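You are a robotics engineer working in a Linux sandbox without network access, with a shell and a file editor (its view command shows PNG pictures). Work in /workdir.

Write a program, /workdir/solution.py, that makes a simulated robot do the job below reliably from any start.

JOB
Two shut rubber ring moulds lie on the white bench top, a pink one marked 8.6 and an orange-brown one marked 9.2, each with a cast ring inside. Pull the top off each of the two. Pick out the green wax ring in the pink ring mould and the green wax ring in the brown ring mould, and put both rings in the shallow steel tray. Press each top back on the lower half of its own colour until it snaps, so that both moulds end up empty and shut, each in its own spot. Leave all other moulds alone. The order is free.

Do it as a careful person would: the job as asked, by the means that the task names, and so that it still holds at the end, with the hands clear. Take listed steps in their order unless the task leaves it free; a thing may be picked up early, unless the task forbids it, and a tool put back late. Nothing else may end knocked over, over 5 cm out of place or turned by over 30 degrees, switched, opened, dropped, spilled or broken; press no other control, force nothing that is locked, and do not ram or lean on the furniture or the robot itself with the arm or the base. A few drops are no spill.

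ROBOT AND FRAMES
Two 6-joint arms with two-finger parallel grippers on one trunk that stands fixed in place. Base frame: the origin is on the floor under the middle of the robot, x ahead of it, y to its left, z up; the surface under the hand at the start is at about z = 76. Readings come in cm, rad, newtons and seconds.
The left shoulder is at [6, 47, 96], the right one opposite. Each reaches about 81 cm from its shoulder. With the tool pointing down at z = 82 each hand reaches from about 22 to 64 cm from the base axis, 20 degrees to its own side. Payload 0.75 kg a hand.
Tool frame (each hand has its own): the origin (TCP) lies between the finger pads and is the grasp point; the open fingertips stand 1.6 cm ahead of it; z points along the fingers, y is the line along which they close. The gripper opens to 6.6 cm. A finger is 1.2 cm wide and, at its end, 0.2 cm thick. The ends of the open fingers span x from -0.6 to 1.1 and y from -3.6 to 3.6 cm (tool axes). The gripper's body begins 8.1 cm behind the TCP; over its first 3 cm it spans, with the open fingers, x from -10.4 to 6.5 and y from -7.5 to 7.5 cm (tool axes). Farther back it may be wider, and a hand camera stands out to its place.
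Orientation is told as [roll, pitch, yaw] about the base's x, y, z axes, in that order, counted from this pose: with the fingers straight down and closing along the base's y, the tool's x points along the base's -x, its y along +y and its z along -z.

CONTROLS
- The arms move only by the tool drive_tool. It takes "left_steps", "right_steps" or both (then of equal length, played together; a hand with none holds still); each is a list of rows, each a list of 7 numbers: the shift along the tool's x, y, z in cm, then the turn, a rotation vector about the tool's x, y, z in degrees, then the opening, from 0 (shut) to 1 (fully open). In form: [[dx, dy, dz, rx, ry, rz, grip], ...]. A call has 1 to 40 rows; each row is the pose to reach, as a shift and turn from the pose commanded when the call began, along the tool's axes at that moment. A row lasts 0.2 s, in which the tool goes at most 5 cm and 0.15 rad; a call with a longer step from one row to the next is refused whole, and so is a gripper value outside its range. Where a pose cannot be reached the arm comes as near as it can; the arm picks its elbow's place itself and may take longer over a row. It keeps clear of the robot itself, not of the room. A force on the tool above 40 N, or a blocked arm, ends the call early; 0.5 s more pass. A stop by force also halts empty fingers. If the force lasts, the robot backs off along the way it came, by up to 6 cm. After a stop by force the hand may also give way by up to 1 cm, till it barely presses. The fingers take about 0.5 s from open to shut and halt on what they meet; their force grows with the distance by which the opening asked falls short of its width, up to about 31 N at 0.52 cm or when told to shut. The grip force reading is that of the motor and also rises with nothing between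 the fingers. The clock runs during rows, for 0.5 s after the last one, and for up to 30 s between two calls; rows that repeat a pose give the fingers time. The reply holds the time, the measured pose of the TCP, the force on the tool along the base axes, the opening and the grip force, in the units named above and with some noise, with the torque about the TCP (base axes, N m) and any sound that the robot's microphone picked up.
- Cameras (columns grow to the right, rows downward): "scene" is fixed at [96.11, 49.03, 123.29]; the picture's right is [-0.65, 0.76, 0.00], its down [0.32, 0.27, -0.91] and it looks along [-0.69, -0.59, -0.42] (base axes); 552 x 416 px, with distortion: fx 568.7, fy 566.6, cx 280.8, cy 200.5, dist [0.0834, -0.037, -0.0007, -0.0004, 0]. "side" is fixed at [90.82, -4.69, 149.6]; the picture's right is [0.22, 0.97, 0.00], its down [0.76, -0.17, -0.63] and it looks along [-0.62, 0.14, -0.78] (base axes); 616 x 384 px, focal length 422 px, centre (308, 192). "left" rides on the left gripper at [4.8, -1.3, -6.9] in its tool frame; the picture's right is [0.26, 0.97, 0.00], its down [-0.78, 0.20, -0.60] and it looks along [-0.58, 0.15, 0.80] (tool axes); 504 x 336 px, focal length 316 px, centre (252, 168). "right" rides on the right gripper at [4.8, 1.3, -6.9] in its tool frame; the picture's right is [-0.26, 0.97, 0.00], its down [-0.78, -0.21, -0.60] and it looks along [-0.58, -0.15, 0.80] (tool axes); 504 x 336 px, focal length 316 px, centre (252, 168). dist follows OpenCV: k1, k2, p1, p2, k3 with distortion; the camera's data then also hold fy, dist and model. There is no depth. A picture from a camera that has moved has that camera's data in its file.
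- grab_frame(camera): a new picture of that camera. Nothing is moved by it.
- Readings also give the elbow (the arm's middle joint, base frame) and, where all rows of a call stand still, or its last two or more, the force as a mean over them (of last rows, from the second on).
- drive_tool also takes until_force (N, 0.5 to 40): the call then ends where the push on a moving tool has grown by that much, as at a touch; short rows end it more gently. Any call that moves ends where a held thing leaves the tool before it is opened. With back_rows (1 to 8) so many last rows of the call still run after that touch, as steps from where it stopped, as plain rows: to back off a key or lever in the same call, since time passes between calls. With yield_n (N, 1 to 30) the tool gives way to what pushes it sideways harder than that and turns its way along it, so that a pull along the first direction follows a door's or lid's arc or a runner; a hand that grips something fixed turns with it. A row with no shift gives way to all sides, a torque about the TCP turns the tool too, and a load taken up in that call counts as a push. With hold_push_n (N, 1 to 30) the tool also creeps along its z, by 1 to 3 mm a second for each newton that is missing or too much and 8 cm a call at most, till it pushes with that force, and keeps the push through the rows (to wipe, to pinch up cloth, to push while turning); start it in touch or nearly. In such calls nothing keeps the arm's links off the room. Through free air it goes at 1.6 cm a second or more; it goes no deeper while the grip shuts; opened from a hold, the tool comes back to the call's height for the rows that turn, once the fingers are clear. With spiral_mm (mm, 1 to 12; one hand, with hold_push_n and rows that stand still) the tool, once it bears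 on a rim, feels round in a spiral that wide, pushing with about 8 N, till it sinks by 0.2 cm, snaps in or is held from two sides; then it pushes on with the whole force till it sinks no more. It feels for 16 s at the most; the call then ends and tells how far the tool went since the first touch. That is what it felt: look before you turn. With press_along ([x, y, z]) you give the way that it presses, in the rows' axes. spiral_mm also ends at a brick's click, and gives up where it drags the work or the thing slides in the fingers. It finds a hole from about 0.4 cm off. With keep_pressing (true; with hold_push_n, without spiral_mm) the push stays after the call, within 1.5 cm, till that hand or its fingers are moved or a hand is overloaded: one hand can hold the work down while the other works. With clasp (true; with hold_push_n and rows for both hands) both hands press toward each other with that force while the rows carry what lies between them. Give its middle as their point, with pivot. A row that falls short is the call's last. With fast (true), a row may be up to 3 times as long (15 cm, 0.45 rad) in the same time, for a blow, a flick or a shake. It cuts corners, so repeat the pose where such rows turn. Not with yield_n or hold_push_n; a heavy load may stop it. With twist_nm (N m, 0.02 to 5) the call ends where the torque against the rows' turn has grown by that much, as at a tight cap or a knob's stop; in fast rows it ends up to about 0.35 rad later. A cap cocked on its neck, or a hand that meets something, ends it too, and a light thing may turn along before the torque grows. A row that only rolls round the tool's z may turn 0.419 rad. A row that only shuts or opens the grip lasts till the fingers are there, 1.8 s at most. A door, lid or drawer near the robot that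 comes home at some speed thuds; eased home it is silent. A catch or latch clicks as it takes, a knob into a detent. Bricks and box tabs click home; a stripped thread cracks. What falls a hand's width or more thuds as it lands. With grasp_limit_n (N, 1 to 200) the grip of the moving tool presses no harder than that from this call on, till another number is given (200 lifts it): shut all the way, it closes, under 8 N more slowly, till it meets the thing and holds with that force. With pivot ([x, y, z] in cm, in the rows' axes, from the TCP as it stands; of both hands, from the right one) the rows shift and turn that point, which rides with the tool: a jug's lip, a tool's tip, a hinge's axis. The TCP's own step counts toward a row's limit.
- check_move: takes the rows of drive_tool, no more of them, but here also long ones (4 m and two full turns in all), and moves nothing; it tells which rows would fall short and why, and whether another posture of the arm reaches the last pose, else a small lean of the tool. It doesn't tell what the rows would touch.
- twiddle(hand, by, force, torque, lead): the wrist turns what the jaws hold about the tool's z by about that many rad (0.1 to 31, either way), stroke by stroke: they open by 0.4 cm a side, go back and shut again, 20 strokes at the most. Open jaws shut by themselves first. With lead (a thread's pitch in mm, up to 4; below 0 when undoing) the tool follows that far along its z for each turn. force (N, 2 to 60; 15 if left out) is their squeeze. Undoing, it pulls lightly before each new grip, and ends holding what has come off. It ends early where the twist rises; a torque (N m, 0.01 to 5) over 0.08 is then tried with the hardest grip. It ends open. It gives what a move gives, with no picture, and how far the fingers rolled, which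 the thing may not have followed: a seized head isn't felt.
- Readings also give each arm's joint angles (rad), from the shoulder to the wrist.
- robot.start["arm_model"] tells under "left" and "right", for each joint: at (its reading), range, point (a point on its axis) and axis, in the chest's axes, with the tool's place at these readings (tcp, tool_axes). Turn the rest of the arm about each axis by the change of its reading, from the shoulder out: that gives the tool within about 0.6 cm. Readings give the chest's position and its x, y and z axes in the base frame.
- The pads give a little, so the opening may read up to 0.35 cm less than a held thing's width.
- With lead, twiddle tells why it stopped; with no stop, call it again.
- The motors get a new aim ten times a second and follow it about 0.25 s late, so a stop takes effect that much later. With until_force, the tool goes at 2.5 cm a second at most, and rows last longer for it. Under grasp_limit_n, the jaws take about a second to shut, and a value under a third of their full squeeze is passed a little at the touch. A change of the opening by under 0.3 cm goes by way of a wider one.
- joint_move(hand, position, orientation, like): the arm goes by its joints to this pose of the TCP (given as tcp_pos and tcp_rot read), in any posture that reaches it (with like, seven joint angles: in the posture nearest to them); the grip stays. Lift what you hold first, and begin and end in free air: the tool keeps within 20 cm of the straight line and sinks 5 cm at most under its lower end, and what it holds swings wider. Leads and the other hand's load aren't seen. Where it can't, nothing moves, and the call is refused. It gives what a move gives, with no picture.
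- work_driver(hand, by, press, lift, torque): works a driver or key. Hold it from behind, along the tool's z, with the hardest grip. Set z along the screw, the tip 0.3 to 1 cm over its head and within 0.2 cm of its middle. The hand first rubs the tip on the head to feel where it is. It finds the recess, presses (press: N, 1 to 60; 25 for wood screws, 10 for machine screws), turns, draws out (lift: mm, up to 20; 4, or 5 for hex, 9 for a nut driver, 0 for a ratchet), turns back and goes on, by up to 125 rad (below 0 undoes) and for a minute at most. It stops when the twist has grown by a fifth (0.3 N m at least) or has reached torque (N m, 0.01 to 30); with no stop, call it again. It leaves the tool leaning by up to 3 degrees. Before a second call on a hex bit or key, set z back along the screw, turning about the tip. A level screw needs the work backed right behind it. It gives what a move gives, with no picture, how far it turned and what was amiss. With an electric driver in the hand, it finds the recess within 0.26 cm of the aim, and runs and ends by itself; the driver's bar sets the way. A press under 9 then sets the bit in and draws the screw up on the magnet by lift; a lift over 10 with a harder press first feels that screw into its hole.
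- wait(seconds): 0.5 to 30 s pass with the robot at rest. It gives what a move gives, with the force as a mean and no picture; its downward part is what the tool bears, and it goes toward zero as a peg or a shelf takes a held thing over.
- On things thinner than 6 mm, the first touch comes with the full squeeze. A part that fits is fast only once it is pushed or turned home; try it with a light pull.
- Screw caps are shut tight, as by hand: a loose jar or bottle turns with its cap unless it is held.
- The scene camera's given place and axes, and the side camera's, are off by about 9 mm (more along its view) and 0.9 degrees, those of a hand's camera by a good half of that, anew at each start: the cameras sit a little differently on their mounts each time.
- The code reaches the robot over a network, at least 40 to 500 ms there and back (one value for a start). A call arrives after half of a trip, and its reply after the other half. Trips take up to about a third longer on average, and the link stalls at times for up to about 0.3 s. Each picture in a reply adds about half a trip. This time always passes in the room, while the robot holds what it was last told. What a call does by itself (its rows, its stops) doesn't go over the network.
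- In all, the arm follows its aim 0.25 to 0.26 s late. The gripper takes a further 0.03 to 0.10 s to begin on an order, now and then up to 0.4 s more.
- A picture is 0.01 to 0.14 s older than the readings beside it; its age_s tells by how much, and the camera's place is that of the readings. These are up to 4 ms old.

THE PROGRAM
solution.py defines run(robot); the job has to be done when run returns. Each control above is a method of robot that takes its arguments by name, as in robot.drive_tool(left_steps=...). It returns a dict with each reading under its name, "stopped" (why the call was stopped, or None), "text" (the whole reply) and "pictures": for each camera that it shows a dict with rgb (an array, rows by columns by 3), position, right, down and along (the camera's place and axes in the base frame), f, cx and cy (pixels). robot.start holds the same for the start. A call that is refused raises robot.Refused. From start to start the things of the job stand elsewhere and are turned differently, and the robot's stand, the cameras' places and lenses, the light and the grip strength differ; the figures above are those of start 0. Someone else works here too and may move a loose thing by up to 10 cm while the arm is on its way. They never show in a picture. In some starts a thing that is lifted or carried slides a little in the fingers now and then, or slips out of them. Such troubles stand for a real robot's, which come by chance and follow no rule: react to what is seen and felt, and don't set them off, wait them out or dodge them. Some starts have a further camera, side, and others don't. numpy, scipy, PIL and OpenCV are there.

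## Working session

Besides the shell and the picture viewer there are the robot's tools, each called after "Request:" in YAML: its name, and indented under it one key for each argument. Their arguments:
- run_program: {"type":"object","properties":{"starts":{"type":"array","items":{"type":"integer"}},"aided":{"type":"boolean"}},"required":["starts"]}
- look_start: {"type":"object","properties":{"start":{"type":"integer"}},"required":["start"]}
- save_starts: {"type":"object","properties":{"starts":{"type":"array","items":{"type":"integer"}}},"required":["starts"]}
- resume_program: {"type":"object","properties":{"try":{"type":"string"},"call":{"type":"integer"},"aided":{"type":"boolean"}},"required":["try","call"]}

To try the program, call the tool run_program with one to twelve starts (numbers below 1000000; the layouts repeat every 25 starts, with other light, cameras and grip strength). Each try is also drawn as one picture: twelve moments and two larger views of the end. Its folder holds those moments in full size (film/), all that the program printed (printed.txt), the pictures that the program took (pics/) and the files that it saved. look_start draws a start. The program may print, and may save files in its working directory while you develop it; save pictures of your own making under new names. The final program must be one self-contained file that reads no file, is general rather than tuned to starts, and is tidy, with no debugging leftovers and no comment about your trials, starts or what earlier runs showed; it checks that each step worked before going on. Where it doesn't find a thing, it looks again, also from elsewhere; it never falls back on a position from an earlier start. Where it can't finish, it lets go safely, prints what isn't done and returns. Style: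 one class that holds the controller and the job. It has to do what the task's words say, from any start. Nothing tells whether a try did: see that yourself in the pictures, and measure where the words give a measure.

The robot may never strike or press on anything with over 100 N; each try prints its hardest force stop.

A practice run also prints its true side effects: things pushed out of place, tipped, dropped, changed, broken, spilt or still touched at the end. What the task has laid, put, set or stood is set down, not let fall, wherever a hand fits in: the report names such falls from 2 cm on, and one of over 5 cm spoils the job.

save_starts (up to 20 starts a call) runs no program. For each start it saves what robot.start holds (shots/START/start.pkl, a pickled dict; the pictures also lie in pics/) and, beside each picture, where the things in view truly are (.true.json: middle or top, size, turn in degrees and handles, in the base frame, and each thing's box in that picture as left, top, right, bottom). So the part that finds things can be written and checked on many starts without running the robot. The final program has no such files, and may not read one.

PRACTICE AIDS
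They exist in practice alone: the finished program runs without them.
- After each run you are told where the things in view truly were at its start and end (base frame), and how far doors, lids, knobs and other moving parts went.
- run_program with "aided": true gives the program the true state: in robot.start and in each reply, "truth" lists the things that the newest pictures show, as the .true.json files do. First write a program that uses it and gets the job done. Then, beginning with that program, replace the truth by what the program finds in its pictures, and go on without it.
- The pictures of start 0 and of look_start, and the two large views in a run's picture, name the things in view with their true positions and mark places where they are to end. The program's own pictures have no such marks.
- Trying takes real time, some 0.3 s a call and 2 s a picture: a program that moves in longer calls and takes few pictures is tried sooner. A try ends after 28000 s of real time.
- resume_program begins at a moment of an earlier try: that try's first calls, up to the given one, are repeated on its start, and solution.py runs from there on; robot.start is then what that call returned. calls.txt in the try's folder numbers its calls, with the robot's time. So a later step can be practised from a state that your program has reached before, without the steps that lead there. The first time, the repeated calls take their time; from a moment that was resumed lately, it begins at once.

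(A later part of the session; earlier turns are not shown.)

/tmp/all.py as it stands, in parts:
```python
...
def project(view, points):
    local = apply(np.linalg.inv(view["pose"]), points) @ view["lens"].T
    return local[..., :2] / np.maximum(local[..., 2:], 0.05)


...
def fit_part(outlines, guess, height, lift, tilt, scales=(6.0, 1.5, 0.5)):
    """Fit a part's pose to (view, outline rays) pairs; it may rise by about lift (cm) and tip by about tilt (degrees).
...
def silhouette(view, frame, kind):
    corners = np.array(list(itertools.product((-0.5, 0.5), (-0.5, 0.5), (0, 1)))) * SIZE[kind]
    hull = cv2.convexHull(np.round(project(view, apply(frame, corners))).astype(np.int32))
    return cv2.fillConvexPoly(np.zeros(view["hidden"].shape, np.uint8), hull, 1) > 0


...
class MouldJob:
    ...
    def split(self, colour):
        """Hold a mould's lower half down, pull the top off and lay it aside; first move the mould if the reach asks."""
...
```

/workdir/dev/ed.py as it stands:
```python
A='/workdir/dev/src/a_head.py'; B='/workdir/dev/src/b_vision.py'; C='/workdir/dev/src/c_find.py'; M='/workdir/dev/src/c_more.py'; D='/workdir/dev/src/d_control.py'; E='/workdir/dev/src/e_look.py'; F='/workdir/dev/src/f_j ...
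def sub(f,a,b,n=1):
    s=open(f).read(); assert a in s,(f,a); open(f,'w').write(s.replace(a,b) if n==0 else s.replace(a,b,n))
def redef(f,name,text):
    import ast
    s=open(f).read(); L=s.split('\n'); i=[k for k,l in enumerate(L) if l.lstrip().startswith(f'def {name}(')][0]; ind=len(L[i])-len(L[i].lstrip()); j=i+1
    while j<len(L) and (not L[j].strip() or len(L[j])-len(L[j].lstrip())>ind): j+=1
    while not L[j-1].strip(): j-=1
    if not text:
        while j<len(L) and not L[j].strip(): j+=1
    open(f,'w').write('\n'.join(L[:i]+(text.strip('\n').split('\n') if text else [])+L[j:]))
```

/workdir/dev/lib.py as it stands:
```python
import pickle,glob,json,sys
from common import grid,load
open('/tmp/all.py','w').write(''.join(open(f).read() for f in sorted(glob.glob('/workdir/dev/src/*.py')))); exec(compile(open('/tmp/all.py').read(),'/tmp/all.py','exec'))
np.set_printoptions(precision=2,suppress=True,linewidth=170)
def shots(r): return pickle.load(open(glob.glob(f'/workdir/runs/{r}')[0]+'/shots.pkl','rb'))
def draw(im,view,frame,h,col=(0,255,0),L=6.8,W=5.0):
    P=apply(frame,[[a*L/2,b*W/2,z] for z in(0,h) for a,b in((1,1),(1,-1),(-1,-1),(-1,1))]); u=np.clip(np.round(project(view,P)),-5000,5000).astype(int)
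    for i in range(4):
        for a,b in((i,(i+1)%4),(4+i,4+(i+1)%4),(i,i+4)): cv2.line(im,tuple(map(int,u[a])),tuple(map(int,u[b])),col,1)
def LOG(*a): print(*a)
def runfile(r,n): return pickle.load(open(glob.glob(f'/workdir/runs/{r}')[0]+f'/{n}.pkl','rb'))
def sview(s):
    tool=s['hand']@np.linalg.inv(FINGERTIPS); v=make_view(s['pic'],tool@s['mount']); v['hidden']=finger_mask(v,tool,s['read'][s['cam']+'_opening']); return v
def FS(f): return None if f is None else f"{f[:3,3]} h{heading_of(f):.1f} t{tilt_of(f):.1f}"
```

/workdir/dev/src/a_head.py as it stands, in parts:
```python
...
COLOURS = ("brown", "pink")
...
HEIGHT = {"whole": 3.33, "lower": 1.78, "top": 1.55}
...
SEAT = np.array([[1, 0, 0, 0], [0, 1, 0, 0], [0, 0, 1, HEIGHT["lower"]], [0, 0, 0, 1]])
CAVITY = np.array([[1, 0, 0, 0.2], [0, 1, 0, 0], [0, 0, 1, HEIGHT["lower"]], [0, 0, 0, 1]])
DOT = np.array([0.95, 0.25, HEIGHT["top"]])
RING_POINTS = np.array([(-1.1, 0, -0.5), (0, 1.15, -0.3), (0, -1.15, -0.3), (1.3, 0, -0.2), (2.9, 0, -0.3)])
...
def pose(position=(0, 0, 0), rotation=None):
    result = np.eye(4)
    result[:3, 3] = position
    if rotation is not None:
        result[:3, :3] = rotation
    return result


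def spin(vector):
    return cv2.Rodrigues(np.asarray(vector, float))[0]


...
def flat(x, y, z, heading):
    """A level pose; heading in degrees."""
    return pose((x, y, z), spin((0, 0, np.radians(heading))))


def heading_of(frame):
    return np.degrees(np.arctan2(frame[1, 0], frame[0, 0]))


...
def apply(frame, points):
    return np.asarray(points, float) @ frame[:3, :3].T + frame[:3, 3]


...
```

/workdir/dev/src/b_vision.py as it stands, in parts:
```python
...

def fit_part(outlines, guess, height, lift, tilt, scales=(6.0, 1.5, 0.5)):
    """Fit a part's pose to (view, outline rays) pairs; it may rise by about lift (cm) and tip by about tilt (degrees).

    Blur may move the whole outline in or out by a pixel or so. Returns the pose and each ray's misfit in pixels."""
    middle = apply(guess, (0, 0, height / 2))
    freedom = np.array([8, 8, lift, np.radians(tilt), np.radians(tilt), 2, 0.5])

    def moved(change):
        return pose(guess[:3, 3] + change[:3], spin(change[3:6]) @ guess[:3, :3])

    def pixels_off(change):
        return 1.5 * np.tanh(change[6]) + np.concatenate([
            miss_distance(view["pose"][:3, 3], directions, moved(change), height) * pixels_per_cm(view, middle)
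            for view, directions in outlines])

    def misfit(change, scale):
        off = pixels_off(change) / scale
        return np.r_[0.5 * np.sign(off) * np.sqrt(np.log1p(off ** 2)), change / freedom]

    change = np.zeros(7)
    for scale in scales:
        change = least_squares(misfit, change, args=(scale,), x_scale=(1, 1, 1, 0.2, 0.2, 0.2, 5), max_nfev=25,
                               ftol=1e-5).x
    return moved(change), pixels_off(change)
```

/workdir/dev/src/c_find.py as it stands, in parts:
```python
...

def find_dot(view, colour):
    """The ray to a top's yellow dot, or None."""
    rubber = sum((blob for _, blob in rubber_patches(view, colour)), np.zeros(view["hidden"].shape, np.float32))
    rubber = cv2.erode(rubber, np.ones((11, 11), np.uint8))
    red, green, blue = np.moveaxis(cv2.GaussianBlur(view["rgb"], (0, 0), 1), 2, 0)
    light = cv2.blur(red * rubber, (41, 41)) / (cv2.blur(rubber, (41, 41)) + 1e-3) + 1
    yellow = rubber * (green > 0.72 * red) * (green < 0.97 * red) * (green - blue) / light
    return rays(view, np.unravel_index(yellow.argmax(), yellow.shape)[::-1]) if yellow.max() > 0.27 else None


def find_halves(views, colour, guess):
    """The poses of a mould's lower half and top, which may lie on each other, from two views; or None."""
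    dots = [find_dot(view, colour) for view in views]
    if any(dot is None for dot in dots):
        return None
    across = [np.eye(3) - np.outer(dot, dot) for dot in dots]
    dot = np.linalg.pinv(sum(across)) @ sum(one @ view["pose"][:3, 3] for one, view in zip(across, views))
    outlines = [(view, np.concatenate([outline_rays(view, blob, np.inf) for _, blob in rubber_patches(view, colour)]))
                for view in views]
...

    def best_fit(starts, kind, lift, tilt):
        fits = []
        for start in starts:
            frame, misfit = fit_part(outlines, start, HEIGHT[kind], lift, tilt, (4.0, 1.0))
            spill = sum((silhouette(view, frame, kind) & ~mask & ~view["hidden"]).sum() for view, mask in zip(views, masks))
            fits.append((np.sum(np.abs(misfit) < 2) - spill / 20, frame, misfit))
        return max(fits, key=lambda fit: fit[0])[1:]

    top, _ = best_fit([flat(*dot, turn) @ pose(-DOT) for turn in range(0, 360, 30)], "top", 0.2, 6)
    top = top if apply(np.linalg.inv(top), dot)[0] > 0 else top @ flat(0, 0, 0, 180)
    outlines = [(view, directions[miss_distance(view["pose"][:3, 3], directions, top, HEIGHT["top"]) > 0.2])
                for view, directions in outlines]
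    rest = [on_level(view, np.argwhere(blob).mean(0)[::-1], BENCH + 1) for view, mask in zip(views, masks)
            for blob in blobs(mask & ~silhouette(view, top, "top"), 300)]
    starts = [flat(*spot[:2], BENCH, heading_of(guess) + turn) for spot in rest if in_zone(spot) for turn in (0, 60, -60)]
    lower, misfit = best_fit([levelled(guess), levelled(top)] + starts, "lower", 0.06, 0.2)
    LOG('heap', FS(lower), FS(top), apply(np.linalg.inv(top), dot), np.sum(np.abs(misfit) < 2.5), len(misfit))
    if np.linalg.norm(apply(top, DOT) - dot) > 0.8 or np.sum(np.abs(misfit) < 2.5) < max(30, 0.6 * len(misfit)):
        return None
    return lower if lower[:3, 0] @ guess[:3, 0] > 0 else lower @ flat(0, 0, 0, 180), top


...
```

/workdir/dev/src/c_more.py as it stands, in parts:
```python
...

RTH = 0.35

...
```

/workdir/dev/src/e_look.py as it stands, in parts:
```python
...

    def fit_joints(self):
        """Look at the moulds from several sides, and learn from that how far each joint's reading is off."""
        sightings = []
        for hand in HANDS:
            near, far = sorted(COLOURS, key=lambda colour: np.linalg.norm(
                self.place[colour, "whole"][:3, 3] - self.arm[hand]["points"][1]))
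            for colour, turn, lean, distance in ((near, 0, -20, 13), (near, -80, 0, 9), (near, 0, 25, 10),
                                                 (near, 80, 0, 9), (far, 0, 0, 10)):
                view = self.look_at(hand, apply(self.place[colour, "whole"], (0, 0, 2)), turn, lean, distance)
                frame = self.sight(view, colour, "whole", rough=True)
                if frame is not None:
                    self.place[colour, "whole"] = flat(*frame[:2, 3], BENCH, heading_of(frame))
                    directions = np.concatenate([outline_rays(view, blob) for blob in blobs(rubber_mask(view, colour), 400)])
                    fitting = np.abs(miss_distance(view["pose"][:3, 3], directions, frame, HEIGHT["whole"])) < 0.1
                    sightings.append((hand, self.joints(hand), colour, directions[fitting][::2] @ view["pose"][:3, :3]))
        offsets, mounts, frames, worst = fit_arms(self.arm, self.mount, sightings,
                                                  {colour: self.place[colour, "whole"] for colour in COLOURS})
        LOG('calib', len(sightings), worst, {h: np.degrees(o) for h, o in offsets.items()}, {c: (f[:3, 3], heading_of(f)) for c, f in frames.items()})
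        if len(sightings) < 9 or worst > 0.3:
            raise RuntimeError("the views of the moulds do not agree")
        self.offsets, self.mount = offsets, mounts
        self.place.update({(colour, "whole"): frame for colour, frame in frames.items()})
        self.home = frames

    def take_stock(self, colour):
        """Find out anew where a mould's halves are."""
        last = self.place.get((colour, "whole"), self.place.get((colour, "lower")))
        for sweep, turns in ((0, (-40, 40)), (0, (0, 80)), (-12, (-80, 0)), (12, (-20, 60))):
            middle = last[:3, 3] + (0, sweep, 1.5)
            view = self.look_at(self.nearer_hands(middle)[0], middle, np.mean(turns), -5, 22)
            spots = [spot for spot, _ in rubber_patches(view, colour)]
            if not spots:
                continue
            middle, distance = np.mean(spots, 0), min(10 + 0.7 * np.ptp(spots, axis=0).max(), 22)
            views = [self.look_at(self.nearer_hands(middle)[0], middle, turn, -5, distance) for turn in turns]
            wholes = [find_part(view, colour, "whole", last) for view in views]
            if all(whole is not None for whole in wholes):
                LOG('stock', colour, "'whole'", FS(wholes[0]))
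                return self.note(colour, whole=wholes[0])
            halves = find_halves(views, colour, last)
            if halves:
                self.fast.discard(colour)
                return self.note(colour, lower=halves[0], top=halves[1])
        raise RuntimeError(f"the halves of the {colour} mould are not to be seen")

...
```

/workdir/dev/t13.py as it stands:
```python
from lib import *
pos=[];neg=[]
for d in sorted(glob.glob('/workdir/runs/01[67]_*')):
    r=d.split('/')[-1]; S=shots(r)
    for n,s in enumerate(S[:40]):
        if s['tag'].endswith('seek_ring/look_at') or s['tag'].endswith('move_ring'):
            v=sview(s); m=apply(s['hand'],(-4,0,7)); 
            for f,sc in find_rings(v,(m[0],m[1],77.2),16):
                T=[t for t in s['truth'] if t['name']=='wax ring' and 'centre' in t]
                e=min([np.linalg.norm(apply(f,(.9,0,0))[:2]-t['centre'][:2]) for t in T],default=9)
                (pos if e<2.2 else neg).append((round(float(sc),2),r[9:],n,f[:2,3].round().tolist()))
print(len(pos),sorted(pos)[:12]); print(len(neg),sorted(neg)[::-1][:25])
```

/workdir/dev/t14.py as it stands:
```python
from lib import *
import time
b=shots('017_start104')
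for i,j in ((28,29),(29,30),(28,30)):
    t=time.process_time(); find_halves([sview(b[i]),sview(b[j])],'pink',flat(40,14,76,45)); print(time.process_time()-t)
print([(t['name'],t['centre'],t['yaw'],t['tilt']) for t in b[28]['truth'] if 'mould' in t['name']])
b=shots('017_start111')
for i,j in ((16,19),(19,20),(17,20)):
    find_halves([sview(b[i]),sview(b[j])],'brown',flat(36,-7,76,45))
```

```bash
cd /workdir/dev; python3 - <<'EOF'
from ed import *
sub(B,'def fit_part(outlines, guess, height, lift, tilt, scales=(6.0, 1.5, 0.5)):','def fit_part(outlines, guess, height, lift, tilt, slide=8, scales=(6.0, 1.5, 0.5)):')
sub(B,'it may rise by about lift (cm) and tip by about tilt (degrees).','it may lift and slide (cm) and tilt (degrees) by about so much.')
sub(B,'[8, 8, lift,','[slide, slide, lift,')
sub(A,'DOT = np.array([0.95, 0.25, HEIGHT["top"]])','DOT = {"brown": np.array([0.9, 0.5, HEIGHT["top"]]), "pink": np.array([1.0, 0, HEIGHT["top"]])}')
sub(C,'def best_fit(starts, kind, lift, tilt):','def best_fit(starts, kind, *freedom):')
sub(C,'HEIGHT[kind], lift, tilt, (4.0, 1.0))','HEIGHT[kind], *freedom, scales=(3.0, 1.0))')
sub(C,'''    top, _ = best_fit([flat(*dot, turn) @ pose(-DOT) for turn in range(0, 360, 30)], "top", 0.2, 6)
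    top = top if apply(np.linalg.inv(top), dot)[0] > 0 else top @ flat(0, 0, 0, 180)
''','''    level, _ = best_fit([flat(*dot, turn) @ pose(-DOT[colour]) for turn in range(0, 360, 20)], "top", 0.1, 6, 0.05)
    top, _ = best_fit([flat(*dot, heading_of(level) + turn) @ pose(rotation=spin((roll, pitch, 0))) @ pose(-DOT[colour])
                       for turn in (0, 180) for roll in (-0.3, 0, 0.3) for pitch in (-0.25, 0, 0.25)], "top", 0.1, 6, 0.05)
''')
sub(C,'"lower", 0.06, 0.2)','"lower", 0.06, 0.2, 8)')
sub(C,'apply(top, DOT) - dot) > 0.8','apply(top, DOT[colour]) - dot) > 0.7')
sub(M,'RTH = 0.35','RTH = 0.45')
EOF
python3 t14.py; sed -i 's/sorted(pos)\[:12\]/sorted(pos)[:16]/' t13.py; python3 t13.py | head -1
cat > t15.py <<'EOF'
from lib import *
src=open('/workdir/dev/src/c_find.py').read(); i=src.index('def find_dot'); s=src[i:src.index('def find_halves')]; s=s[:s.index('    return rays')]+'    return yellow.max()\n'; exec(s)
o=[];n=[]
for d in sorted(glob.glob('/workdir/runs/01[67]_*')):
    r=d.split('/')[-1]; S=shots(r)
    for k,s in enumerate(S):
        if 'fit_joints' in s['tag'] or 'take_stock' in s['tag']:
            v=sview(s)
            for c in COLOURS:
                f=s['place'].get((c,'top')); 
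                if f is None: f=s['place'][c,'whole']@SEAT
                if np.linalg.norm(project(v,f[:3,3])-(252,168))<80: o.append((round(float(find_dot(v,c)),2),c,r[9:],k))
        if s['tag'].endswith('move_ring'):
            v=sview(s)
            for c in COLOURS:
                if (c,'top') in s['place']:
                    v['rgb'][cv2.dilate(silhouette(v,s['place'][c,'top'],'top').astype(np.uint8),np.ones((15,15)))>0]=128; n.append((round(float(find_dot(v,c)),2),c))
print(len(o),sorted(o)[:20]); print(np.percentile([x[0] for x in o],[10,50,90])); print(sorted(n)[::-1][:20])
EOF
python3 t15.py
```

```text
heap [39.74 14.   76.04] h45.1 t0.0 [40.82 14.79 78.01] h44.8 t33.8 [ 1.35 -0.4   1.29] 126 152
2.3286862769999996
0.020027658999999698
0.020288486999999744
[('ring mould', [39.7, 13.9, 77.0], -45.0, 0), ('ring mould', [39.9, 0.0, 77.0], 1.0, 0), ('mould top', [40.5, 14.9, 78.8], -45.0, 6), ('mould top', [39.9, 0.0, 78.5], 1.0, 0)]
heap [41.36 -0.15 76.08] h90.6 t0.0 [33.29  2.15 76.22] h90.7 t2.2 [1.02 0.52 1.4 ] 319 418
heap [41.37 -0.   76.03] h90.4 t0.0 [33.3   2.24 76.09] h90.8 t0.6 [0.88 0.49 1.58] 323 362
heap [41.26 -0.12 75.93] h90.3 t0.0 [33.34  2.09 75.98] h91.3 t1.9 [0.94 0.52 1.56] 379 392
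71 [(0.58, '112', 34, [51.0, 0.0]), (0.6, '111', 33, [42.0, -0.0]), (0.64, '111', 38, [36.0, 13.0]), (0.65, '111', 28, [35.0, 13.0]), (0.65, '111', 33, [36.0, 13.0]), (0.66, '111', 28, [42.0, -1.0]), (0.67, '111', 38, [42.0, -1.0]), (0.67, '115', 33, [52.0, -4.0]), (0.69, '108', 15, [40.0, 0.0]), (0.69, '108', 17, [51.0, 3.0]), (0.7, '110', 28, [40.0, 9.0]), (0.7, '111', 35, [36.0, 14.0]), (0.7, '112', 30, [40.0, 13.0]), (0.71, '103', 17, [55.0, 4.0]), (0.71, '103', 28, [40.0, 14.0]), (0.71, '111', 30, [36.0, 14.0])]
147 [(0.23, 'pink', '111', 20), (0.24, 'pink', '110', 4), (0.24, 'pink', '111', 4), (0.25, 'pink', '103', 4), (0.26, 'pink', '104', 4), (0.26, 'pink', '116', 4), (0.27, 'pink', '1', 4), (0.27, 'pink', '102', 4), (0.27, 'pink', '104', 27), (0.27, 'pink', '108', 4), (0.27, 'pink', '112', 4), (0.27, 'pink', '14', 4), (0.27, 'pink', '6', 4), (0.28, 'pink', '105', 4), (0.28, 'pink', '115', 4), (0.29, 'pink', '104', 2), (0.29, 'pink', '108', 11), (0.3, 'pink', '1', 11), (0.3, 'pink', '103', 2), (0.3, 'pink', '111', 2)]
[0.29 0.35 0.41]
[(0.2, 'brown'), (0.19, 'brown'), (0.14, 'brown'), (0.0, 'pink'), (0.0, 'pink'), (-0.0, 'pink'), (0.0, 'pink'), (0.0, 'pink'), (0.0, 'pink'), (0.0, 'pink'), (0.0, 'pink'), (0.0, 'pink'), (0.0, 'pink'), (0.0, 'pink'), (0.0, 'pink'), (0.0, 'pink'), (0.0, 'pink'), (0.0, 'pink'), (0.0, 'pink'), (-0.0, 'pink')]
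```

```bash
cd /workdir; ls; ls dev dev/src; wc -l dev/src/*.py; cat dev/mk.sh dev/main.py dev/debug.py dev/ed.py
```

```text
dev
pics
runs
shots
solution.py
start0
view
dev:
D.pkl
a.py
base.py
common.py
ctl.py
debug.py
ed.py
fing.py
j.py
kin.py
lib.py
list.py
main.py
mk.sh
mont.py
sh.py
src
sum.py
t1.py
t10.py
t11.py
t12.py
t13.py
t14.py
t15.py
t2.py
t3.py
t4.py
t5.py
t6.py
t7.py
t8.py
t9.py
x1.py
x2.py
x3.py
z.py

dev/src:
a_head.py
b_vision.py
c_find.py
c_more.py
d_control.py
e_look.py
f_job.py
  236 dev/src/a_head.py
  186 dev/src/b_vision.py
  130 dev/src/c_find.py
   63 dev/src/c_more.py
  121 dev/src/d_control.py
  151 dev/src/e_look.py
  393 dev/src/f_job.py
 1280 total
cd /workdir; cat dev/src/*.py dev/debug.py dev/${1:-main}.py > solution.py; python3 -c "import solution"

def run(robot):
    j = Debug(robot)
    try: j.work()
    except Exception: LOG(traceback.format_exc()); print(traceback.format_exc()[-400:])
    finally: j.save()


import pickle, time, traceback
np.set_printoptions(precision=2, suppress=True, linewidth=200)
def LOG(*a): print(*a, file=open("log.txt", "a"))
def FS(f): return None if f is None else f"{f[:3,3]} h{heading_of(f):.1f} t{tilt_of(f):.1f}"
class Counting:
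    def __init__(self, robot): self._r = robot; self.n = 0; self.start = robot.start; self.Refused = robot.Refused
    def __getattr__(self, k):
        f = getattr(self._r, k)
        def call(**kw): self.n += 1; return f(**kw)
        return call
def resume(robot, path):
    j = Debug.__new__(Debug); j.__dict__.update(pickle.load(open(path, 'rb'))); j.robot = Counting(robot); j.shots = []
    if 'left_tcp_pos' in robot.start: j.reply = robot.start
    return j
class Debug(MouldJob):
    def __init__(self, robot):
        robot = Counting(robot)
        self.shots = []; self.track = []; self.truth = robot.start.get('truth'); self.seen = {}
        super().__init__(robot); self.truths(robot.start)
        pickle.dump({k: v for k, v in robot.start.items()}, open('start.pkl', 'wb'))
    def truths(self, r):
        if r.get('truth'):
            self.truth = r['truth']
            for t in self.truth:
                if t['name'] in ('ring mould', 'mould top', 'wax ring') or 'tray' in t['name']:
                    if 'centre' not in t or t['centre'][0] > 70 or abs(t['centre'][1]) > 40: continue
                    line = f"      T {t['name']} {t['centre']} yaw {t.get('yaw')} tilt {t.get('tilt')} z {t.get('foot_top_z')}"
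                    if line not in self.seen: LOG(line)
                    self.seen[line] = 1
    def caller(self):
        return '/'.join(f.name for f in traceback.extract_stack() if f.name in MouldJob.__dict__ and f.name not in ('drive', 'move', 'picture', 'view', 'attempt', 'work'))
    def move(self, hand, *targets, **kw):
        h0 = self.heard
        try: super().move(hand, *targets, **kw)
        finally:
            w = self.where(hand); t = targets[-1]
            LOG(f"{self.reply['time']:.1f} {self.caller()} {hand} {t[:3,3]} {stance(self.arm[hand], t).round()} err {w[:3,3]-t[:3,3]} {np.degrees(gap(w,t)[1]):.1f} F{self.reply[hand+'_force']} o {self.opening(hand)} {self.heard[len(h0):]} {self.reply['stopped'] or ''}")
            self.truths(self.reply)
    def drive(self, hand, *a, **kw):
        super().drive(hand, *a, **kw); q = self.joints(hand)
        self.track.append((hand, q, inverse(self.arm[hand], self.command[hand] @ FINGERTIPS, q), self.reply[hand + '_force'], self.reply[hand + '_wrist_torque'], self.reply['time']))
    def grip(self, hand, *a, **kw):
        h0 = self.heard; r = super().grip(hand, *a, **kw)
        LOG(f"{self.reply['time']:.1f} grip {hand} {a} -> {r} gf {self.reply[hand+'_gripper_force']} at {self.where(hand)[:3,3]} {self.heard[len(h0):]}"); self.truths(self.reply)
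        return r
    def stay(self, hand, push=0, **kw):
        h0 = self.heard; super().stay(hand, push, **kw)
        if not kw: LOG(f"{self.reply['time']:.1f} stay {hand} {push} at {self.where(hand)[:3,3]} F{self.reply[hand+'_force']} {self.heard[len(h0):]}"); self.truths(self.reply)
    def picture(self, camera):
        r = self.robot.grab_frame(camera=camera); p = dict(r['pictures'][camera]); self.truths(r)
        s = dict(cam=camera, tag=self.caller()[-32:], pic=p, read={k: v for k, v in self.reply.items() if k not in ('pictures', 'text', 'truth')}, truth=r.get('truth'), place=dict(self.place))
        if camera in HANDS: s.update(hand=self.where(camera), mount=self.mount[camera], joints=self.joints(camera))
        LOG(f"   picture {len(self.shots)} {camera}"); self.shots.append(s)
        return p
    def sight(self, view, colour, kind, *a, **kw):
        f = super().sight(view, colour, kind, *a, **kw); LOG('   sight', colour, kind, FS(f)); return f
    def save(self):
        pickle.dump(self.shots, open('shots.pkl', 'wb')); pickle.dump(self.track, open('track.pkl', 'wb'))
    def checkpoint(self, name):
        pickle.dump({k: v for k, v in self.__dict__.items() if k not in ('robot', 'shots')}, open(name + '.pkl', 'wb')); LOG('CHECKPOINT', name, self.reply['time'], 'call', self.robot.n)
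A='/workdir/dev/src/a_head.py'; B='/workdir/dev/src/b_vision.py'; C='/workdir/dev/src/c_find.py'; M='/workdir/dev/src/c_more.py'; D='/workdir/dev/src/d_control.py'; E='/workdir/dev/src/e_look.py'; F='/workdir/dev/src/f_job.py'
def sub(f,a,b,n=1):
    s=open(f).read(); assert a in s,(f,a); open(f,'w').write(s.replace(a,b) if n==0 else s.replace(a,b,n))
def redef(f,name,text):
    import ast
    s=open(f).read(); L=s.split('\n'); i=[k for k,l in enumerate(L) if l.lstrip().startswith(f'def {name}(')][0]; ind=len(L[i])-len(L[i].lstrip()); j=i+1
    while j<len(L) and (not L[j].strip() or len(L[j])-len(L[j].lstrip())>ind): j+=1
    while not L[j-1].strip(): j-=1
    if not text:
        while j<len(L) and not L[j].strip(): j+=1
    open(f,'w').write('\n'.join(L[:i]+(text.strip('\n').split('\n') if text else [])+L[j:]))
```

```bash
cd /workdir; cat dev/src/a_head.py dev/src/b_vision.py
```

```text
"""Empty two rubber ring moulds into the steel tray and shut them again.

Lengths are in cm and poses are 4x4 matrices in the base frame. A mould part's frame lies in the middle of its
underside, with x along its length. A hand's frame is the tool frame, moved to the middle of the fingertips.
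"""
import functools
import itertools

import cv2
import numpy as np
from scipy.ndimage import gaussian_filter1d, map_coordinates
from scipy.optimize import least_squares
from scipy.spatial.transform import Rotation

HANDS = ("left", "right")
COLOURS = ("brown", "pink")
MOST_STEPS = 10
JOINTS = [0, 1, 3, 4, 5, 6]
FULL_OPENING, RING_OPENING = 6.6, 3.4
FINGERTIPS = np.array([[1, 0, 0, 0.25], [0, 1, 0, 0], [0, 0, 1, 1.6], [0, 0, 0, 1]])
WRIST, REACH = 21.6, 58.8
STIFFNESS = np.array([100, 265, 227, 30, 37, 10])
FRICTION = np.array([[2.5, 3, 8, 3, 4.5, 2.5], [0, 36, 0, 0, 0, 0]])
SAG = np.array([[0, 5, 5, 0, 0, 0], [0, 42, 0, 0, 0, 0]])
LEAST_TURN = np.array([1, 1.5, 3, 3, 3, 3]) / 1000
BENCH, BENCH_EDGE, PLATFORM_CORNER = 76.0, 27.0, (22.0, 87.0)
ZONE = np.array([(26, -36), (64, 36)])
MOULD_LENGTH, MOULD_WIDTH, EDGE_RADIUS = 6.75, 4.95, 0.28
HEIGHT = {"whole": 3.33, "lower": 1.78, "top": 1.55}
TRAY = ("steel", "tray")
TRAY_LENGTH, TRAY_WIDTH, TRAY_RIM, TRAY_FLOOR = 16.0, 11.0, 1.6, 0.3
SIZE = {"tray": np.array([TRAY_LENGTH, TRAY_WIDTH, TRAY_RIM]),
        **{kind: np.array([MOULD_LENGTH, MOULD_WIDTH, height]) for kind, height in HEIGHT.items()}}
SEAT = np.array([[1, 0, 0, 0], [0, 1, 0, 0], [0, 0, 1, HEIGHT["lower"]], [0, 0, 0, 1]])
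CAVITY = np.array([[1, 0, 0, 0.2], [0, 1, 0, 0], [0, 0, 1, HEIGHT["lower"]], [0, 0, 0, 1]])
DOT = {"brown": np.array([0.9, 0.5, HEIGHT["top"]]), "pink": np.array([1.0, 0, HEIGHT["top"]])}
RING_POINTS = np.array([(-1.1, 0, -0.5), (0, 1.15, -0.3), (0, -1.15, -0.3), (1.3, 0, -0.2), (2.9, 0, -0.3)])


# ---------------------------------------------------------------- geometry

def pose(position=(0, 0, 0), rotation=None):
    result = np.eye(4)
    result[:3, 3] = position
    if rotation is not None:
        result[:3, :3] = rotation
    return result


def spin(vector):
    return cv2.Rodrigues(np.asarray(vector, float))[0]


def spin_of(rotation):
    return Rotation.from_matrix(rotation).as_rotvec()


def flat(x, y, z, heading):
    """A level pose; heading in degrees."""
    return pose((x, y, z), spin((0, 0, np.radians(heading))))


def heading_of(frame):
    return np.degrees(np.arctan2(frame[1, 0], frame[0, 0]))


def wrap(degrees, period=360):
    return (degrees + period / 2) % period - period / 2


def tilt_of(frame):
    return np.degrees(np.arccos(np.clip(frame[2, 2], -1, 1)))


def shifted(frame, offset):
    return pose(offset) @ frame


def raised(frame, by):
    return shifted(frame, (0, 0, by))


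def levelled(frame):
    return flat(*frame[:2, 3], BENCH, heading_of(frame))


def apply(frame, points):
    return np.asarray(points, float) @ frame[:3, :3].T + frame[:3, 3]


def between(first, second, share):
    turn = spin_of(first[:3, :3].T @ second[:3, :3])
    return pose(first[:3, 3] + share * (second[:3, 3] - first[:3, 3]), first[:3, :3] @ spin(share * turn))


def gap(first, second):
    """Distance (cm) and angle (rad) between two poses."""
    return np.linalg.norm(first[:3, 3] - second[:3, 3]), np.linalg.norm(spin_of(first[:3, :3].T @ second[:3, :3]))


def near(first, second, distance, degrees):
    return np.all(np.less(gap(first, second), (distance, np.radians(degrees))))


def box_points(kind):
    """Points round the underside of a thing, in its own frame."""
    steps = np.linspace(-0.5, 0.5, 7)
    return np.array([(x, y, 0) for x in steps for y in steps if max(abs(x), abs(y)) == 0.5]) * SIZE[kind]


def box_distance(frame, kind, points):
    local = apply(np.linalg.inv(frame), points) - (0, 0, SIZE[kind][2] / 2)
    return np.linalg.norm(np.maximum(np.abs(local) - SIZE[kind] / 2, 0), axis=-1)


def margin_inside(frame, kind, points):
    """How far all these points lie within a thing's outline, seen from above."""
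    return (SIZE[kind] / 2 - np.abs(apply(np.linalg.inv(frame), points)))[..., :2].min()


def same_spot(tray, another):
    return margin_inside(tray, "tray", apply(another, box_points("tray"))) > -1.2


@functools.lru_cache
def hand_points(opening):
    """Points on the outside of the fingers, the camera and the gripper's body (hand frame)."""
    fingers = [(x, side * (opening / 2 + y), -back) for side in (-1, 1) for back in (0, 1, 2, 3, 5)
               for x in (0.5 + 0.205 * back, -0.5 - 0.355 * back) for y in (0, 0.182 + 0.437 * back)]
    sections = (-10.6, -9.7, 3), (-10.6, -12.7, 3), (-3, -9.7, 7.5), (3, -9.7, 7.5), (6.3, -9.7, 4), (6, -7.5, 3)
    return np.array(fingers + [(x, y, z) for x, z, half in sections for y in np.linspace(-half, half, 5)])


def grasp(position, heading, lean):
    """Fingers that point down, then lean toward the heading. The hand camera looks along the heading."""
    return pose(position, spin((0, 0, np.radians(heading))) @ spin((0, np.pi - np.radians(lean), 0)))


def viewpoint(hand, distance):
    """A hand pose drawn back so that the camera sees, between the fingertips, where they were."""
    return hand @ pose(distance * np.array([0.5, 0, -0.86]))


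def read_pose(reply, hand):
    rotation = Rotation.from_euler("xyz", reply[hand + "_tcp_rot"]).as_matrix() @ np.diag([-1.0, 1.0, -1.0])
    return pose(reply[hand + "_tcp_pos"], rotation)


def camera_pose(picture):
    axes = np.column_stack([picture["right"], picture["down"], picture["along"]])
    return pose(picture["position"], Rotation.from_matrix(axes).as_matrix())


def cheapest(options, complaint):
    """What follows the lowest finite cost in a list of (cost, ...) tuples."""
    cost, *choice = min(options, key=lambda option: option[0], default=(np.inf,))
    if cost == np.inf:
        raise RuntimeError(complaint)
    return choice


def other(hand):
    return HANDS[hand == "left"]


def make_arm(start, hand):
    model = start["arm_model"][hand]
    chest = pose(start["chest position"], np.transpose(start["chest axes"]))
    axes = np.array(model["axis"])[JOINTS] @ chest[:3, :3].T
    tool = pose(model["tcp"], Rotation.from_matrix(np.transpose(model["tool_axes"])).as_matrix())
    return {"at": np.array(model["at"])[JOINTS], "range": np.array(model["range"])[JOINTS],
            "points": apply(chest, model["point"])[JOINTS], "axes": axes / np.linalg.norm(axes, axis=1)[:, None],
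            "hand": chest @ tool @ FINGERTIPS}


def forward(arm, joints):
    """The hand's pose at these joint angles, and its Jacobian."""
    chain, axes, points = np.eye(4), [], []
    for axis, point, angle in zip(arm["axes"], arm["points"], joints - arm["at"]):
        axes.append(chain[:3, :3] @ axis)
        points.append(apply(chain, point))
        turn = spin(axis * angle)
        chain = chain @ pose(point - turn @ point, turn)
    hand = chain @ arm["hand"]
    return hand, np.hstack([np.cross(axes, hand[:3, 3] - points), axes]).T


def inverse(arm, target, joints):
    """The joint angles near the given ones that bring the hand closest to a pose."""
    weights = np.array([1, 1, 1, 20, 20, 20])
    for _ in range(40):
        hand, jacobian = forward(arm, joints)
        error = weights * np.r_[target[:3, 3] - hand[:3, 3], spin_of(target[:3, :3] @ hand[:3, :3].T)]
        if np.linalg.norm(error) < 1e-3:
            break
        jacobian = weights[:, None] * jacobian
        step = np.linalg.solve(jacobian.T @ jacobian + 0.1 * np.eye(6), jacobian.T @ error)
        joints = joints + step * min(1, 0.4 / np.abs(step).max())
    return joints


def bearing(arm, point):
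    """The direction from the shoulder to a point, in degrees."""
    return np.degrees(np.arctan2(point[1] - arm["points"][1, 1], point[0] - arm["points"][1, 0]))


def stance(arm, hand):
    """A hand pose's heading, within half a turn of the arm's own direction, and its lean."""
    own = bearing(arm, apply(hand, (0, 0, -WRIST)))
    heading = np.degrees(np.arctan2(-hand[0, 1], hand[1, 1]))
    return np.array([own + wrap(heading - own), np.degrees(np.arctan2(-hand[2, 0], -hand[2, 2]))])


def route(arm, first, last):
    """Hand poses that lead from one to another within the arm's reach and the wrist's range."""
    ends = np.array([np.r_[end[:3, 3], stance(arm, end)] for end in (first, last)])
    count = int(max(gap(first, last)[0] / 6, np.ptp(ends[:, 3]) / 28)) + 1
    poses = []
    for values in np.linspace(*ends, count + 1)[1:-1]:
        hand = grasp(values[:3], *values[3:])
        inward = (arm["points"][1] - apply(hand, (0, 0, -WRIST))) * (1, 1, 0)
        poses.append(shifted(hand, inward * max(0, stretch(arm, hand) + 1.5 - REACH) / np.linalg.norm(inward)))
    return poses + [last]


def stretch(arm, hand):
    return np.linalg.norm(apply(hand, (0, 0, -WRIST)) - arm["points"][1])


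def twist(arm, hand):
    return abs(stance(arm, hand)[0] - bearing(arm, apply(hand, (0, 0, -WRIST))))


def in_reach(arm, hand):
    off_platform = np.any(apply(hand, hand_points(FULL_OPENING))[:, ::2] > PLATFORM_CORNER, axis=1).all()
    return off_platform and 22 < stretch(arm, hand) < REACH and twist(arm, hand) < 155

# ---------------------------------------------------------------- pictures

def make_view(picture, frame=None):
    """A white-balanced picture with its lens, its camera's pose and a mask of the pixels that the fingers hide."""
    lens = np.array([[picture["f"], 0, picture["cx"] - 0.5],
                     [0, picture.get("fy", picture["f"]), picture["cy"] - 0.5], [0, 0, 1]])
    rgb = np.ascontiguousarray(picture["rgb"], np.uint8)
    if picture.get("dist") is not None:
        rgb = cv2.undistort(rgb, lens, np.asarray(picture["dist"], float))
    pixels = rgb[::4, ::4].reshape(-1, 3).astype(np.float32)
    grey = pixels[(pixels.min(1) > 50) & (pixels.max(1) < 235) & (pixels.max(1) < 1.3 * pixels.min(1))]
    white = np.median(grey / grey.mean(1, keepdims=True), 0) if len(grey) > 200 else 1
    return {"rgb": rgb.astype(np.float32) / white, "lens": lens, "hidden": np.zeros(rgb.shape[:2], bool),
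            "pose": camera_pose(picture) if frame is None else frame}


def project(view, points):
    local = apply(np.linalg.inv(view["pose"]), points) @ view["lens"].T
    return local[..., :2] / np.maximum(local[..., 2:], 0.05)


def rays(view, pixels):
    pixels = np.asarray(pixels, float)
    result = np.concatenate([pixels, np.ones_like(pixels[..., :1])], -1) @ np.linalg.inv(view["lens"]).T
    return result / np.linalg.norm(result, axis=-1, keepdims=True) @ view["pose"][:3, :3].T


def pixels_per_cm(view, point):
    return view["lens"][0, 0] / np.linalg.norm(point - view["pose"][:3, 3])


def on_level(view, pixels, height):
    direction, origin = rays(view, pixels), view["pose"][:3, 3]
    return origin + direction * (height - origin[2]) / np.minimum(direction[..., 2:], -1e-3)


def sample(image, pixels):
    if image.ndim == 3:
        return np.stack([sample(image[..., k], pixels) for k in range(image.shape[2])], -1)
    return map_coordinates(image.astype(np.float32), [pixels[..., 1], pixels[..., 0]], order=1, mode="nearest")


def visible(view, pixels, margin=3):
    rows, columns = view["hidden"].shape
    inside = (pixels.min(-1) >= margin) & (pixels[..., 0] < columns - margin - 1) & (pixels[..., 1] < rows - margin - 1)
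    return inside & (sample(view["hidden"], pixels) == 0)


def steepest(image, pixels, normals, reach):
    """Where a grey image rises most, or a colour image changes most, along each normal, and by how much a pixel."""
    steps = np.arange(-reach, reach + 0.01, 0.25)
    profiles = sample(image, pixels[:, None] + steps[:, None] * normals[:, None])
    slope = 4 * gaussian_filter1d(profiles, 3, axis=1, order=1, mode="nearest")
    if slope.ndim == 3:
        slope = np.linalg.norm(slope, axis=2)
    peak = np.clip(slope.argmax(1), 1, len(steps) - 2)
    before, at, after = (slope[np.arange(len(peak)), peak + k] for k in (-1, 0, 1))
    offset = steps[peak] + np.clip(0.125 * (before - after) / np.minimum(before - 2 * at + after, -1e-6), -0.25, 0.25)
    return pixels + offset[:, None] * normals, at


def finger_edges(opening):
    """Points on the three outline edges of each finger, the edges' directions and a point inside (tool frame)."""
    points, directions, inner = [], [], []
    for side in (-1, 1):
        y = side * opening / 2
        for start, direction, shares in (
                ((0.745, y + side * 0.182, 1.6), (0.205, side * 0.437, -1), np.linspace(0.2, 2.6, 14)),
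                ((0.745, y, 1.6), (-0.985, 0, 0), np.linspace(0.15, 0.85, 10)),
                ((-0.24, y, 1.6), (-0.355, side * 0.098, -1), np.linspace(0.2, 3.0, 14))):
            points += [np.add(start, share * np.array(direction)) for share in shares]
            directions += [direction] * len(shares)
            inner += [(0.25, y + side * 0.2, 0.3)] * len(shares)
    return np.array(points), np.array(directions), np.array(inner)


def finger_mask(view, tool, opening):
    mask = np.zeros(view["hidden"].shape, np.uint8)
    for side in (-1, 1):
        corners = [(x, side * (opening / 2 + y), 1.6 - back) for back in (0, 6.5)
                   for x in (0.745 + 0.205 * back, -0.24 - 0.355 * back) for y in (0.098 * back, 0.182 + 0.437 * back)]
        cv2.fillConvexPoly(mask, cv2.convexHull(np.round(project(view, apply(tool, corners))).astype(np.int32)), 1)
    return cv2.dilate(mask, np.ones((9, 9), np.uint8)) > 0


def fit_mount(picture, mount, opening):
    """The hand camera's true pose in the tool frame, from the fingers' outline, and the share of it that fits."""
    view = make_view(picture, mount)
    grey = view["rgb"].max(2)
    points, directions, inner = finger_edges(opening)

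    def moved(change):
        return dict(view, pose=mount @ pose(change[:3], spin(change[3:])))

    def outline(change):
        pixels = project(moved(change), points)
        normals = (project(moved(change), points + 0.01 * directions) - pixels)[:, ::-1] * (1, -1)
        normals *= np.sign(((pixels - project(moved(change), inner)) * normals).sum(1))[:, None]
        return pixels, normals / np.linalg.norm(normals, axis=1, keepdims=True)

    across = np.arange(-1.5, 1.51, 0.12)
    shifts = np.array(list(itertools.product(across, across, np.arange(-2.4, 2.41, 0.3))))
    normals = outline(np.zeros(6))[1]
    pixels = project(view, points - (shifts @ mount[:3, :3].T)[:, None])
    clipped = np.clip(grey, 30, 110)
    contrast = (sample(clipped, pixels + 5 * normals) - sample(clipped, pixels - 5 * normals)).mean(1)
    change = np.r_[shifts[contrast.argmax()], 0, 0, 0]
    for reach in (8, 4, 3):
        pixels, normals = outline(change)
        edge, strength = steepest(grey, pixels, normals, reach)

        def misfit(trial):
            off = ((project(moved(trial), points) - edge) * normals).sum(1)
            return np.r_[off[strength > 12] / 0.4, trial[:3] / 0.7, trial[3:] / 0.006]

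        result = least_squares(misfit, change, loss="soft_l1")
        change = result.x
    return moved(change)["pose"], np.sum(np.abs(result.fun[:-6]) < 1.5) / len(points)


def rubber_mask(view, colour):
    red, green, blue = np.moveaxis(cv2.GaussianBlur(view["rgb"], (0, 0), 0.8), 2, 0)
    tint = (blue - green) / np.maximum(red - green, 1)
    vivid = (red - green > 0.15 * (red + green)) & (red - green > 12)
    return vivid & ((tint > 0.15) & (tint < 1.3) if colour == "pink" else (tint < -0.15) & (tint > -1.2))


def blobs(mask, least):
    """The connected parts of a mask, holes filled, that have at least so many pixels."""
    mask = cv2.morphologyEx(mask.astype(np.uint8), cv2.MORPH_OPEN, np.ones((3, 3), np.uint8))
    contours = cv2.findContours(mask, cv2.RETR_EXTERNAL, cv2.CHAIN_APPROX_NONE)[0]
    return [cv2.drawContours(np.zeros_like(mask), [contour], 0, 1, -1) > 0
            for contour in contours if cv2.contourArea(contour) >= least]


def outline_rays(view, blob, dent=3):
    """Rays through a blob's outline, without the stretches where a finger or the picture's border cuts it off
    and without dents deeper than so many pixels."""
    pixels = np.concatenate(cv2.findContours(blob.astype(np.uint8), cv2.RETR_EXTERNAL, cv2.CHAIN_APPROX_NONE)[0])
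    hull = cv2.convexHull(pixels)
    pixels = pixels[::max(1, len(pixels) // 200), 0].astype(float)
    pixels = pixels[[cv2.pointPolygonTest(hull, tuple(pixel), True) < dent for pixel in pixels]]
    down, right = np.gradient(cv2.GaussianBlur(blob.astype(np.float32), (0, 0), 2.5))
    normals = -sample(np.dstack([right, down]), pixels)
    normals /= np.maximum(np.linalg.norm(normals, axis=1, keepdims=True), 1e-6)
    pixels = steepest(view["rgb"], pixels + 0.5 * normals, normals, 3)[0]
    light = view["rgb"].max(2)
    free = sample(light, pixels + 3 * normals) > np.minimum(0.55 * sample(light, pixels - 3 * normals), 55)
    return rays(view, pixels[free & visible(view, pixels)])


def miss_distance(origin, directions, frame, height):
    """By how many cm each ray passes outside a mould part's outline (negative: inside)."""
    eye = apply(np.linalg.inv(frame), origin) - (0, 0, height / 2)
    normals = np.cross((directions @ frame[:3, :3])[:, None], np.eye(3))
    normals /= np.maximum(np.linalg.norm(normals, axis=2, keepdims=True), 1e-9)
    half = np.array([MOULD_LENGTH, MOULD_WIDTH, height]) / 2 - EDGE_RADIUS
    return (np.abs(normals @ eye) - np.abs(normals) @ half).max(1) - EDGE_RADIUS


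def fit_part(outlines, guess, height, lift, tilt, slide=8, scales=(6.0, 1.5, 0.5)):
    """Fit a part's pose to (view, outline rays) pairs; it may lift and slide (cm) and tilt (degrees) by about so much.

    Blur may move the whole outline in or out by a pixel or so. Returns the pose and each ray's misfit in pixels."""
    middle = apply(guess, (0, 0, height / 2))
    freedom = np.array([slide, slide, lift, np.radians(tilt), np.radians(tilt), 2, 0.5])

    def moved(change):
        return pose(guess[:3, 3] + change[:3], spin(change[3:6]) @ guess[:3, :3])

    def pixels_off(change):
        return 1.5 * np.tanh(change[6]) + np.concatenate([
            miss_distance(view["pose"][:3, 3], directions, moved(change), height) * pixels_per_cm(view, middle)
            for view, directions in outlines])

    def misfit(change, scale):
        off = pixels_off(change) / scale
        return np.r_[0.5 * np.sign(off) * np.sqrt(np.log1p(off ** 2)), change / freedom]

    change = np.zeros(7)
    for scale in scales:
        change = least_squares(misfit, change, args=(scale,), x_scale=(1, 1, 1, 0.2, 0.2, 0.2, 5), max_nfev=25,
                               ftol=1e-5).x
    return moved(change), pixels_off(change)
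```

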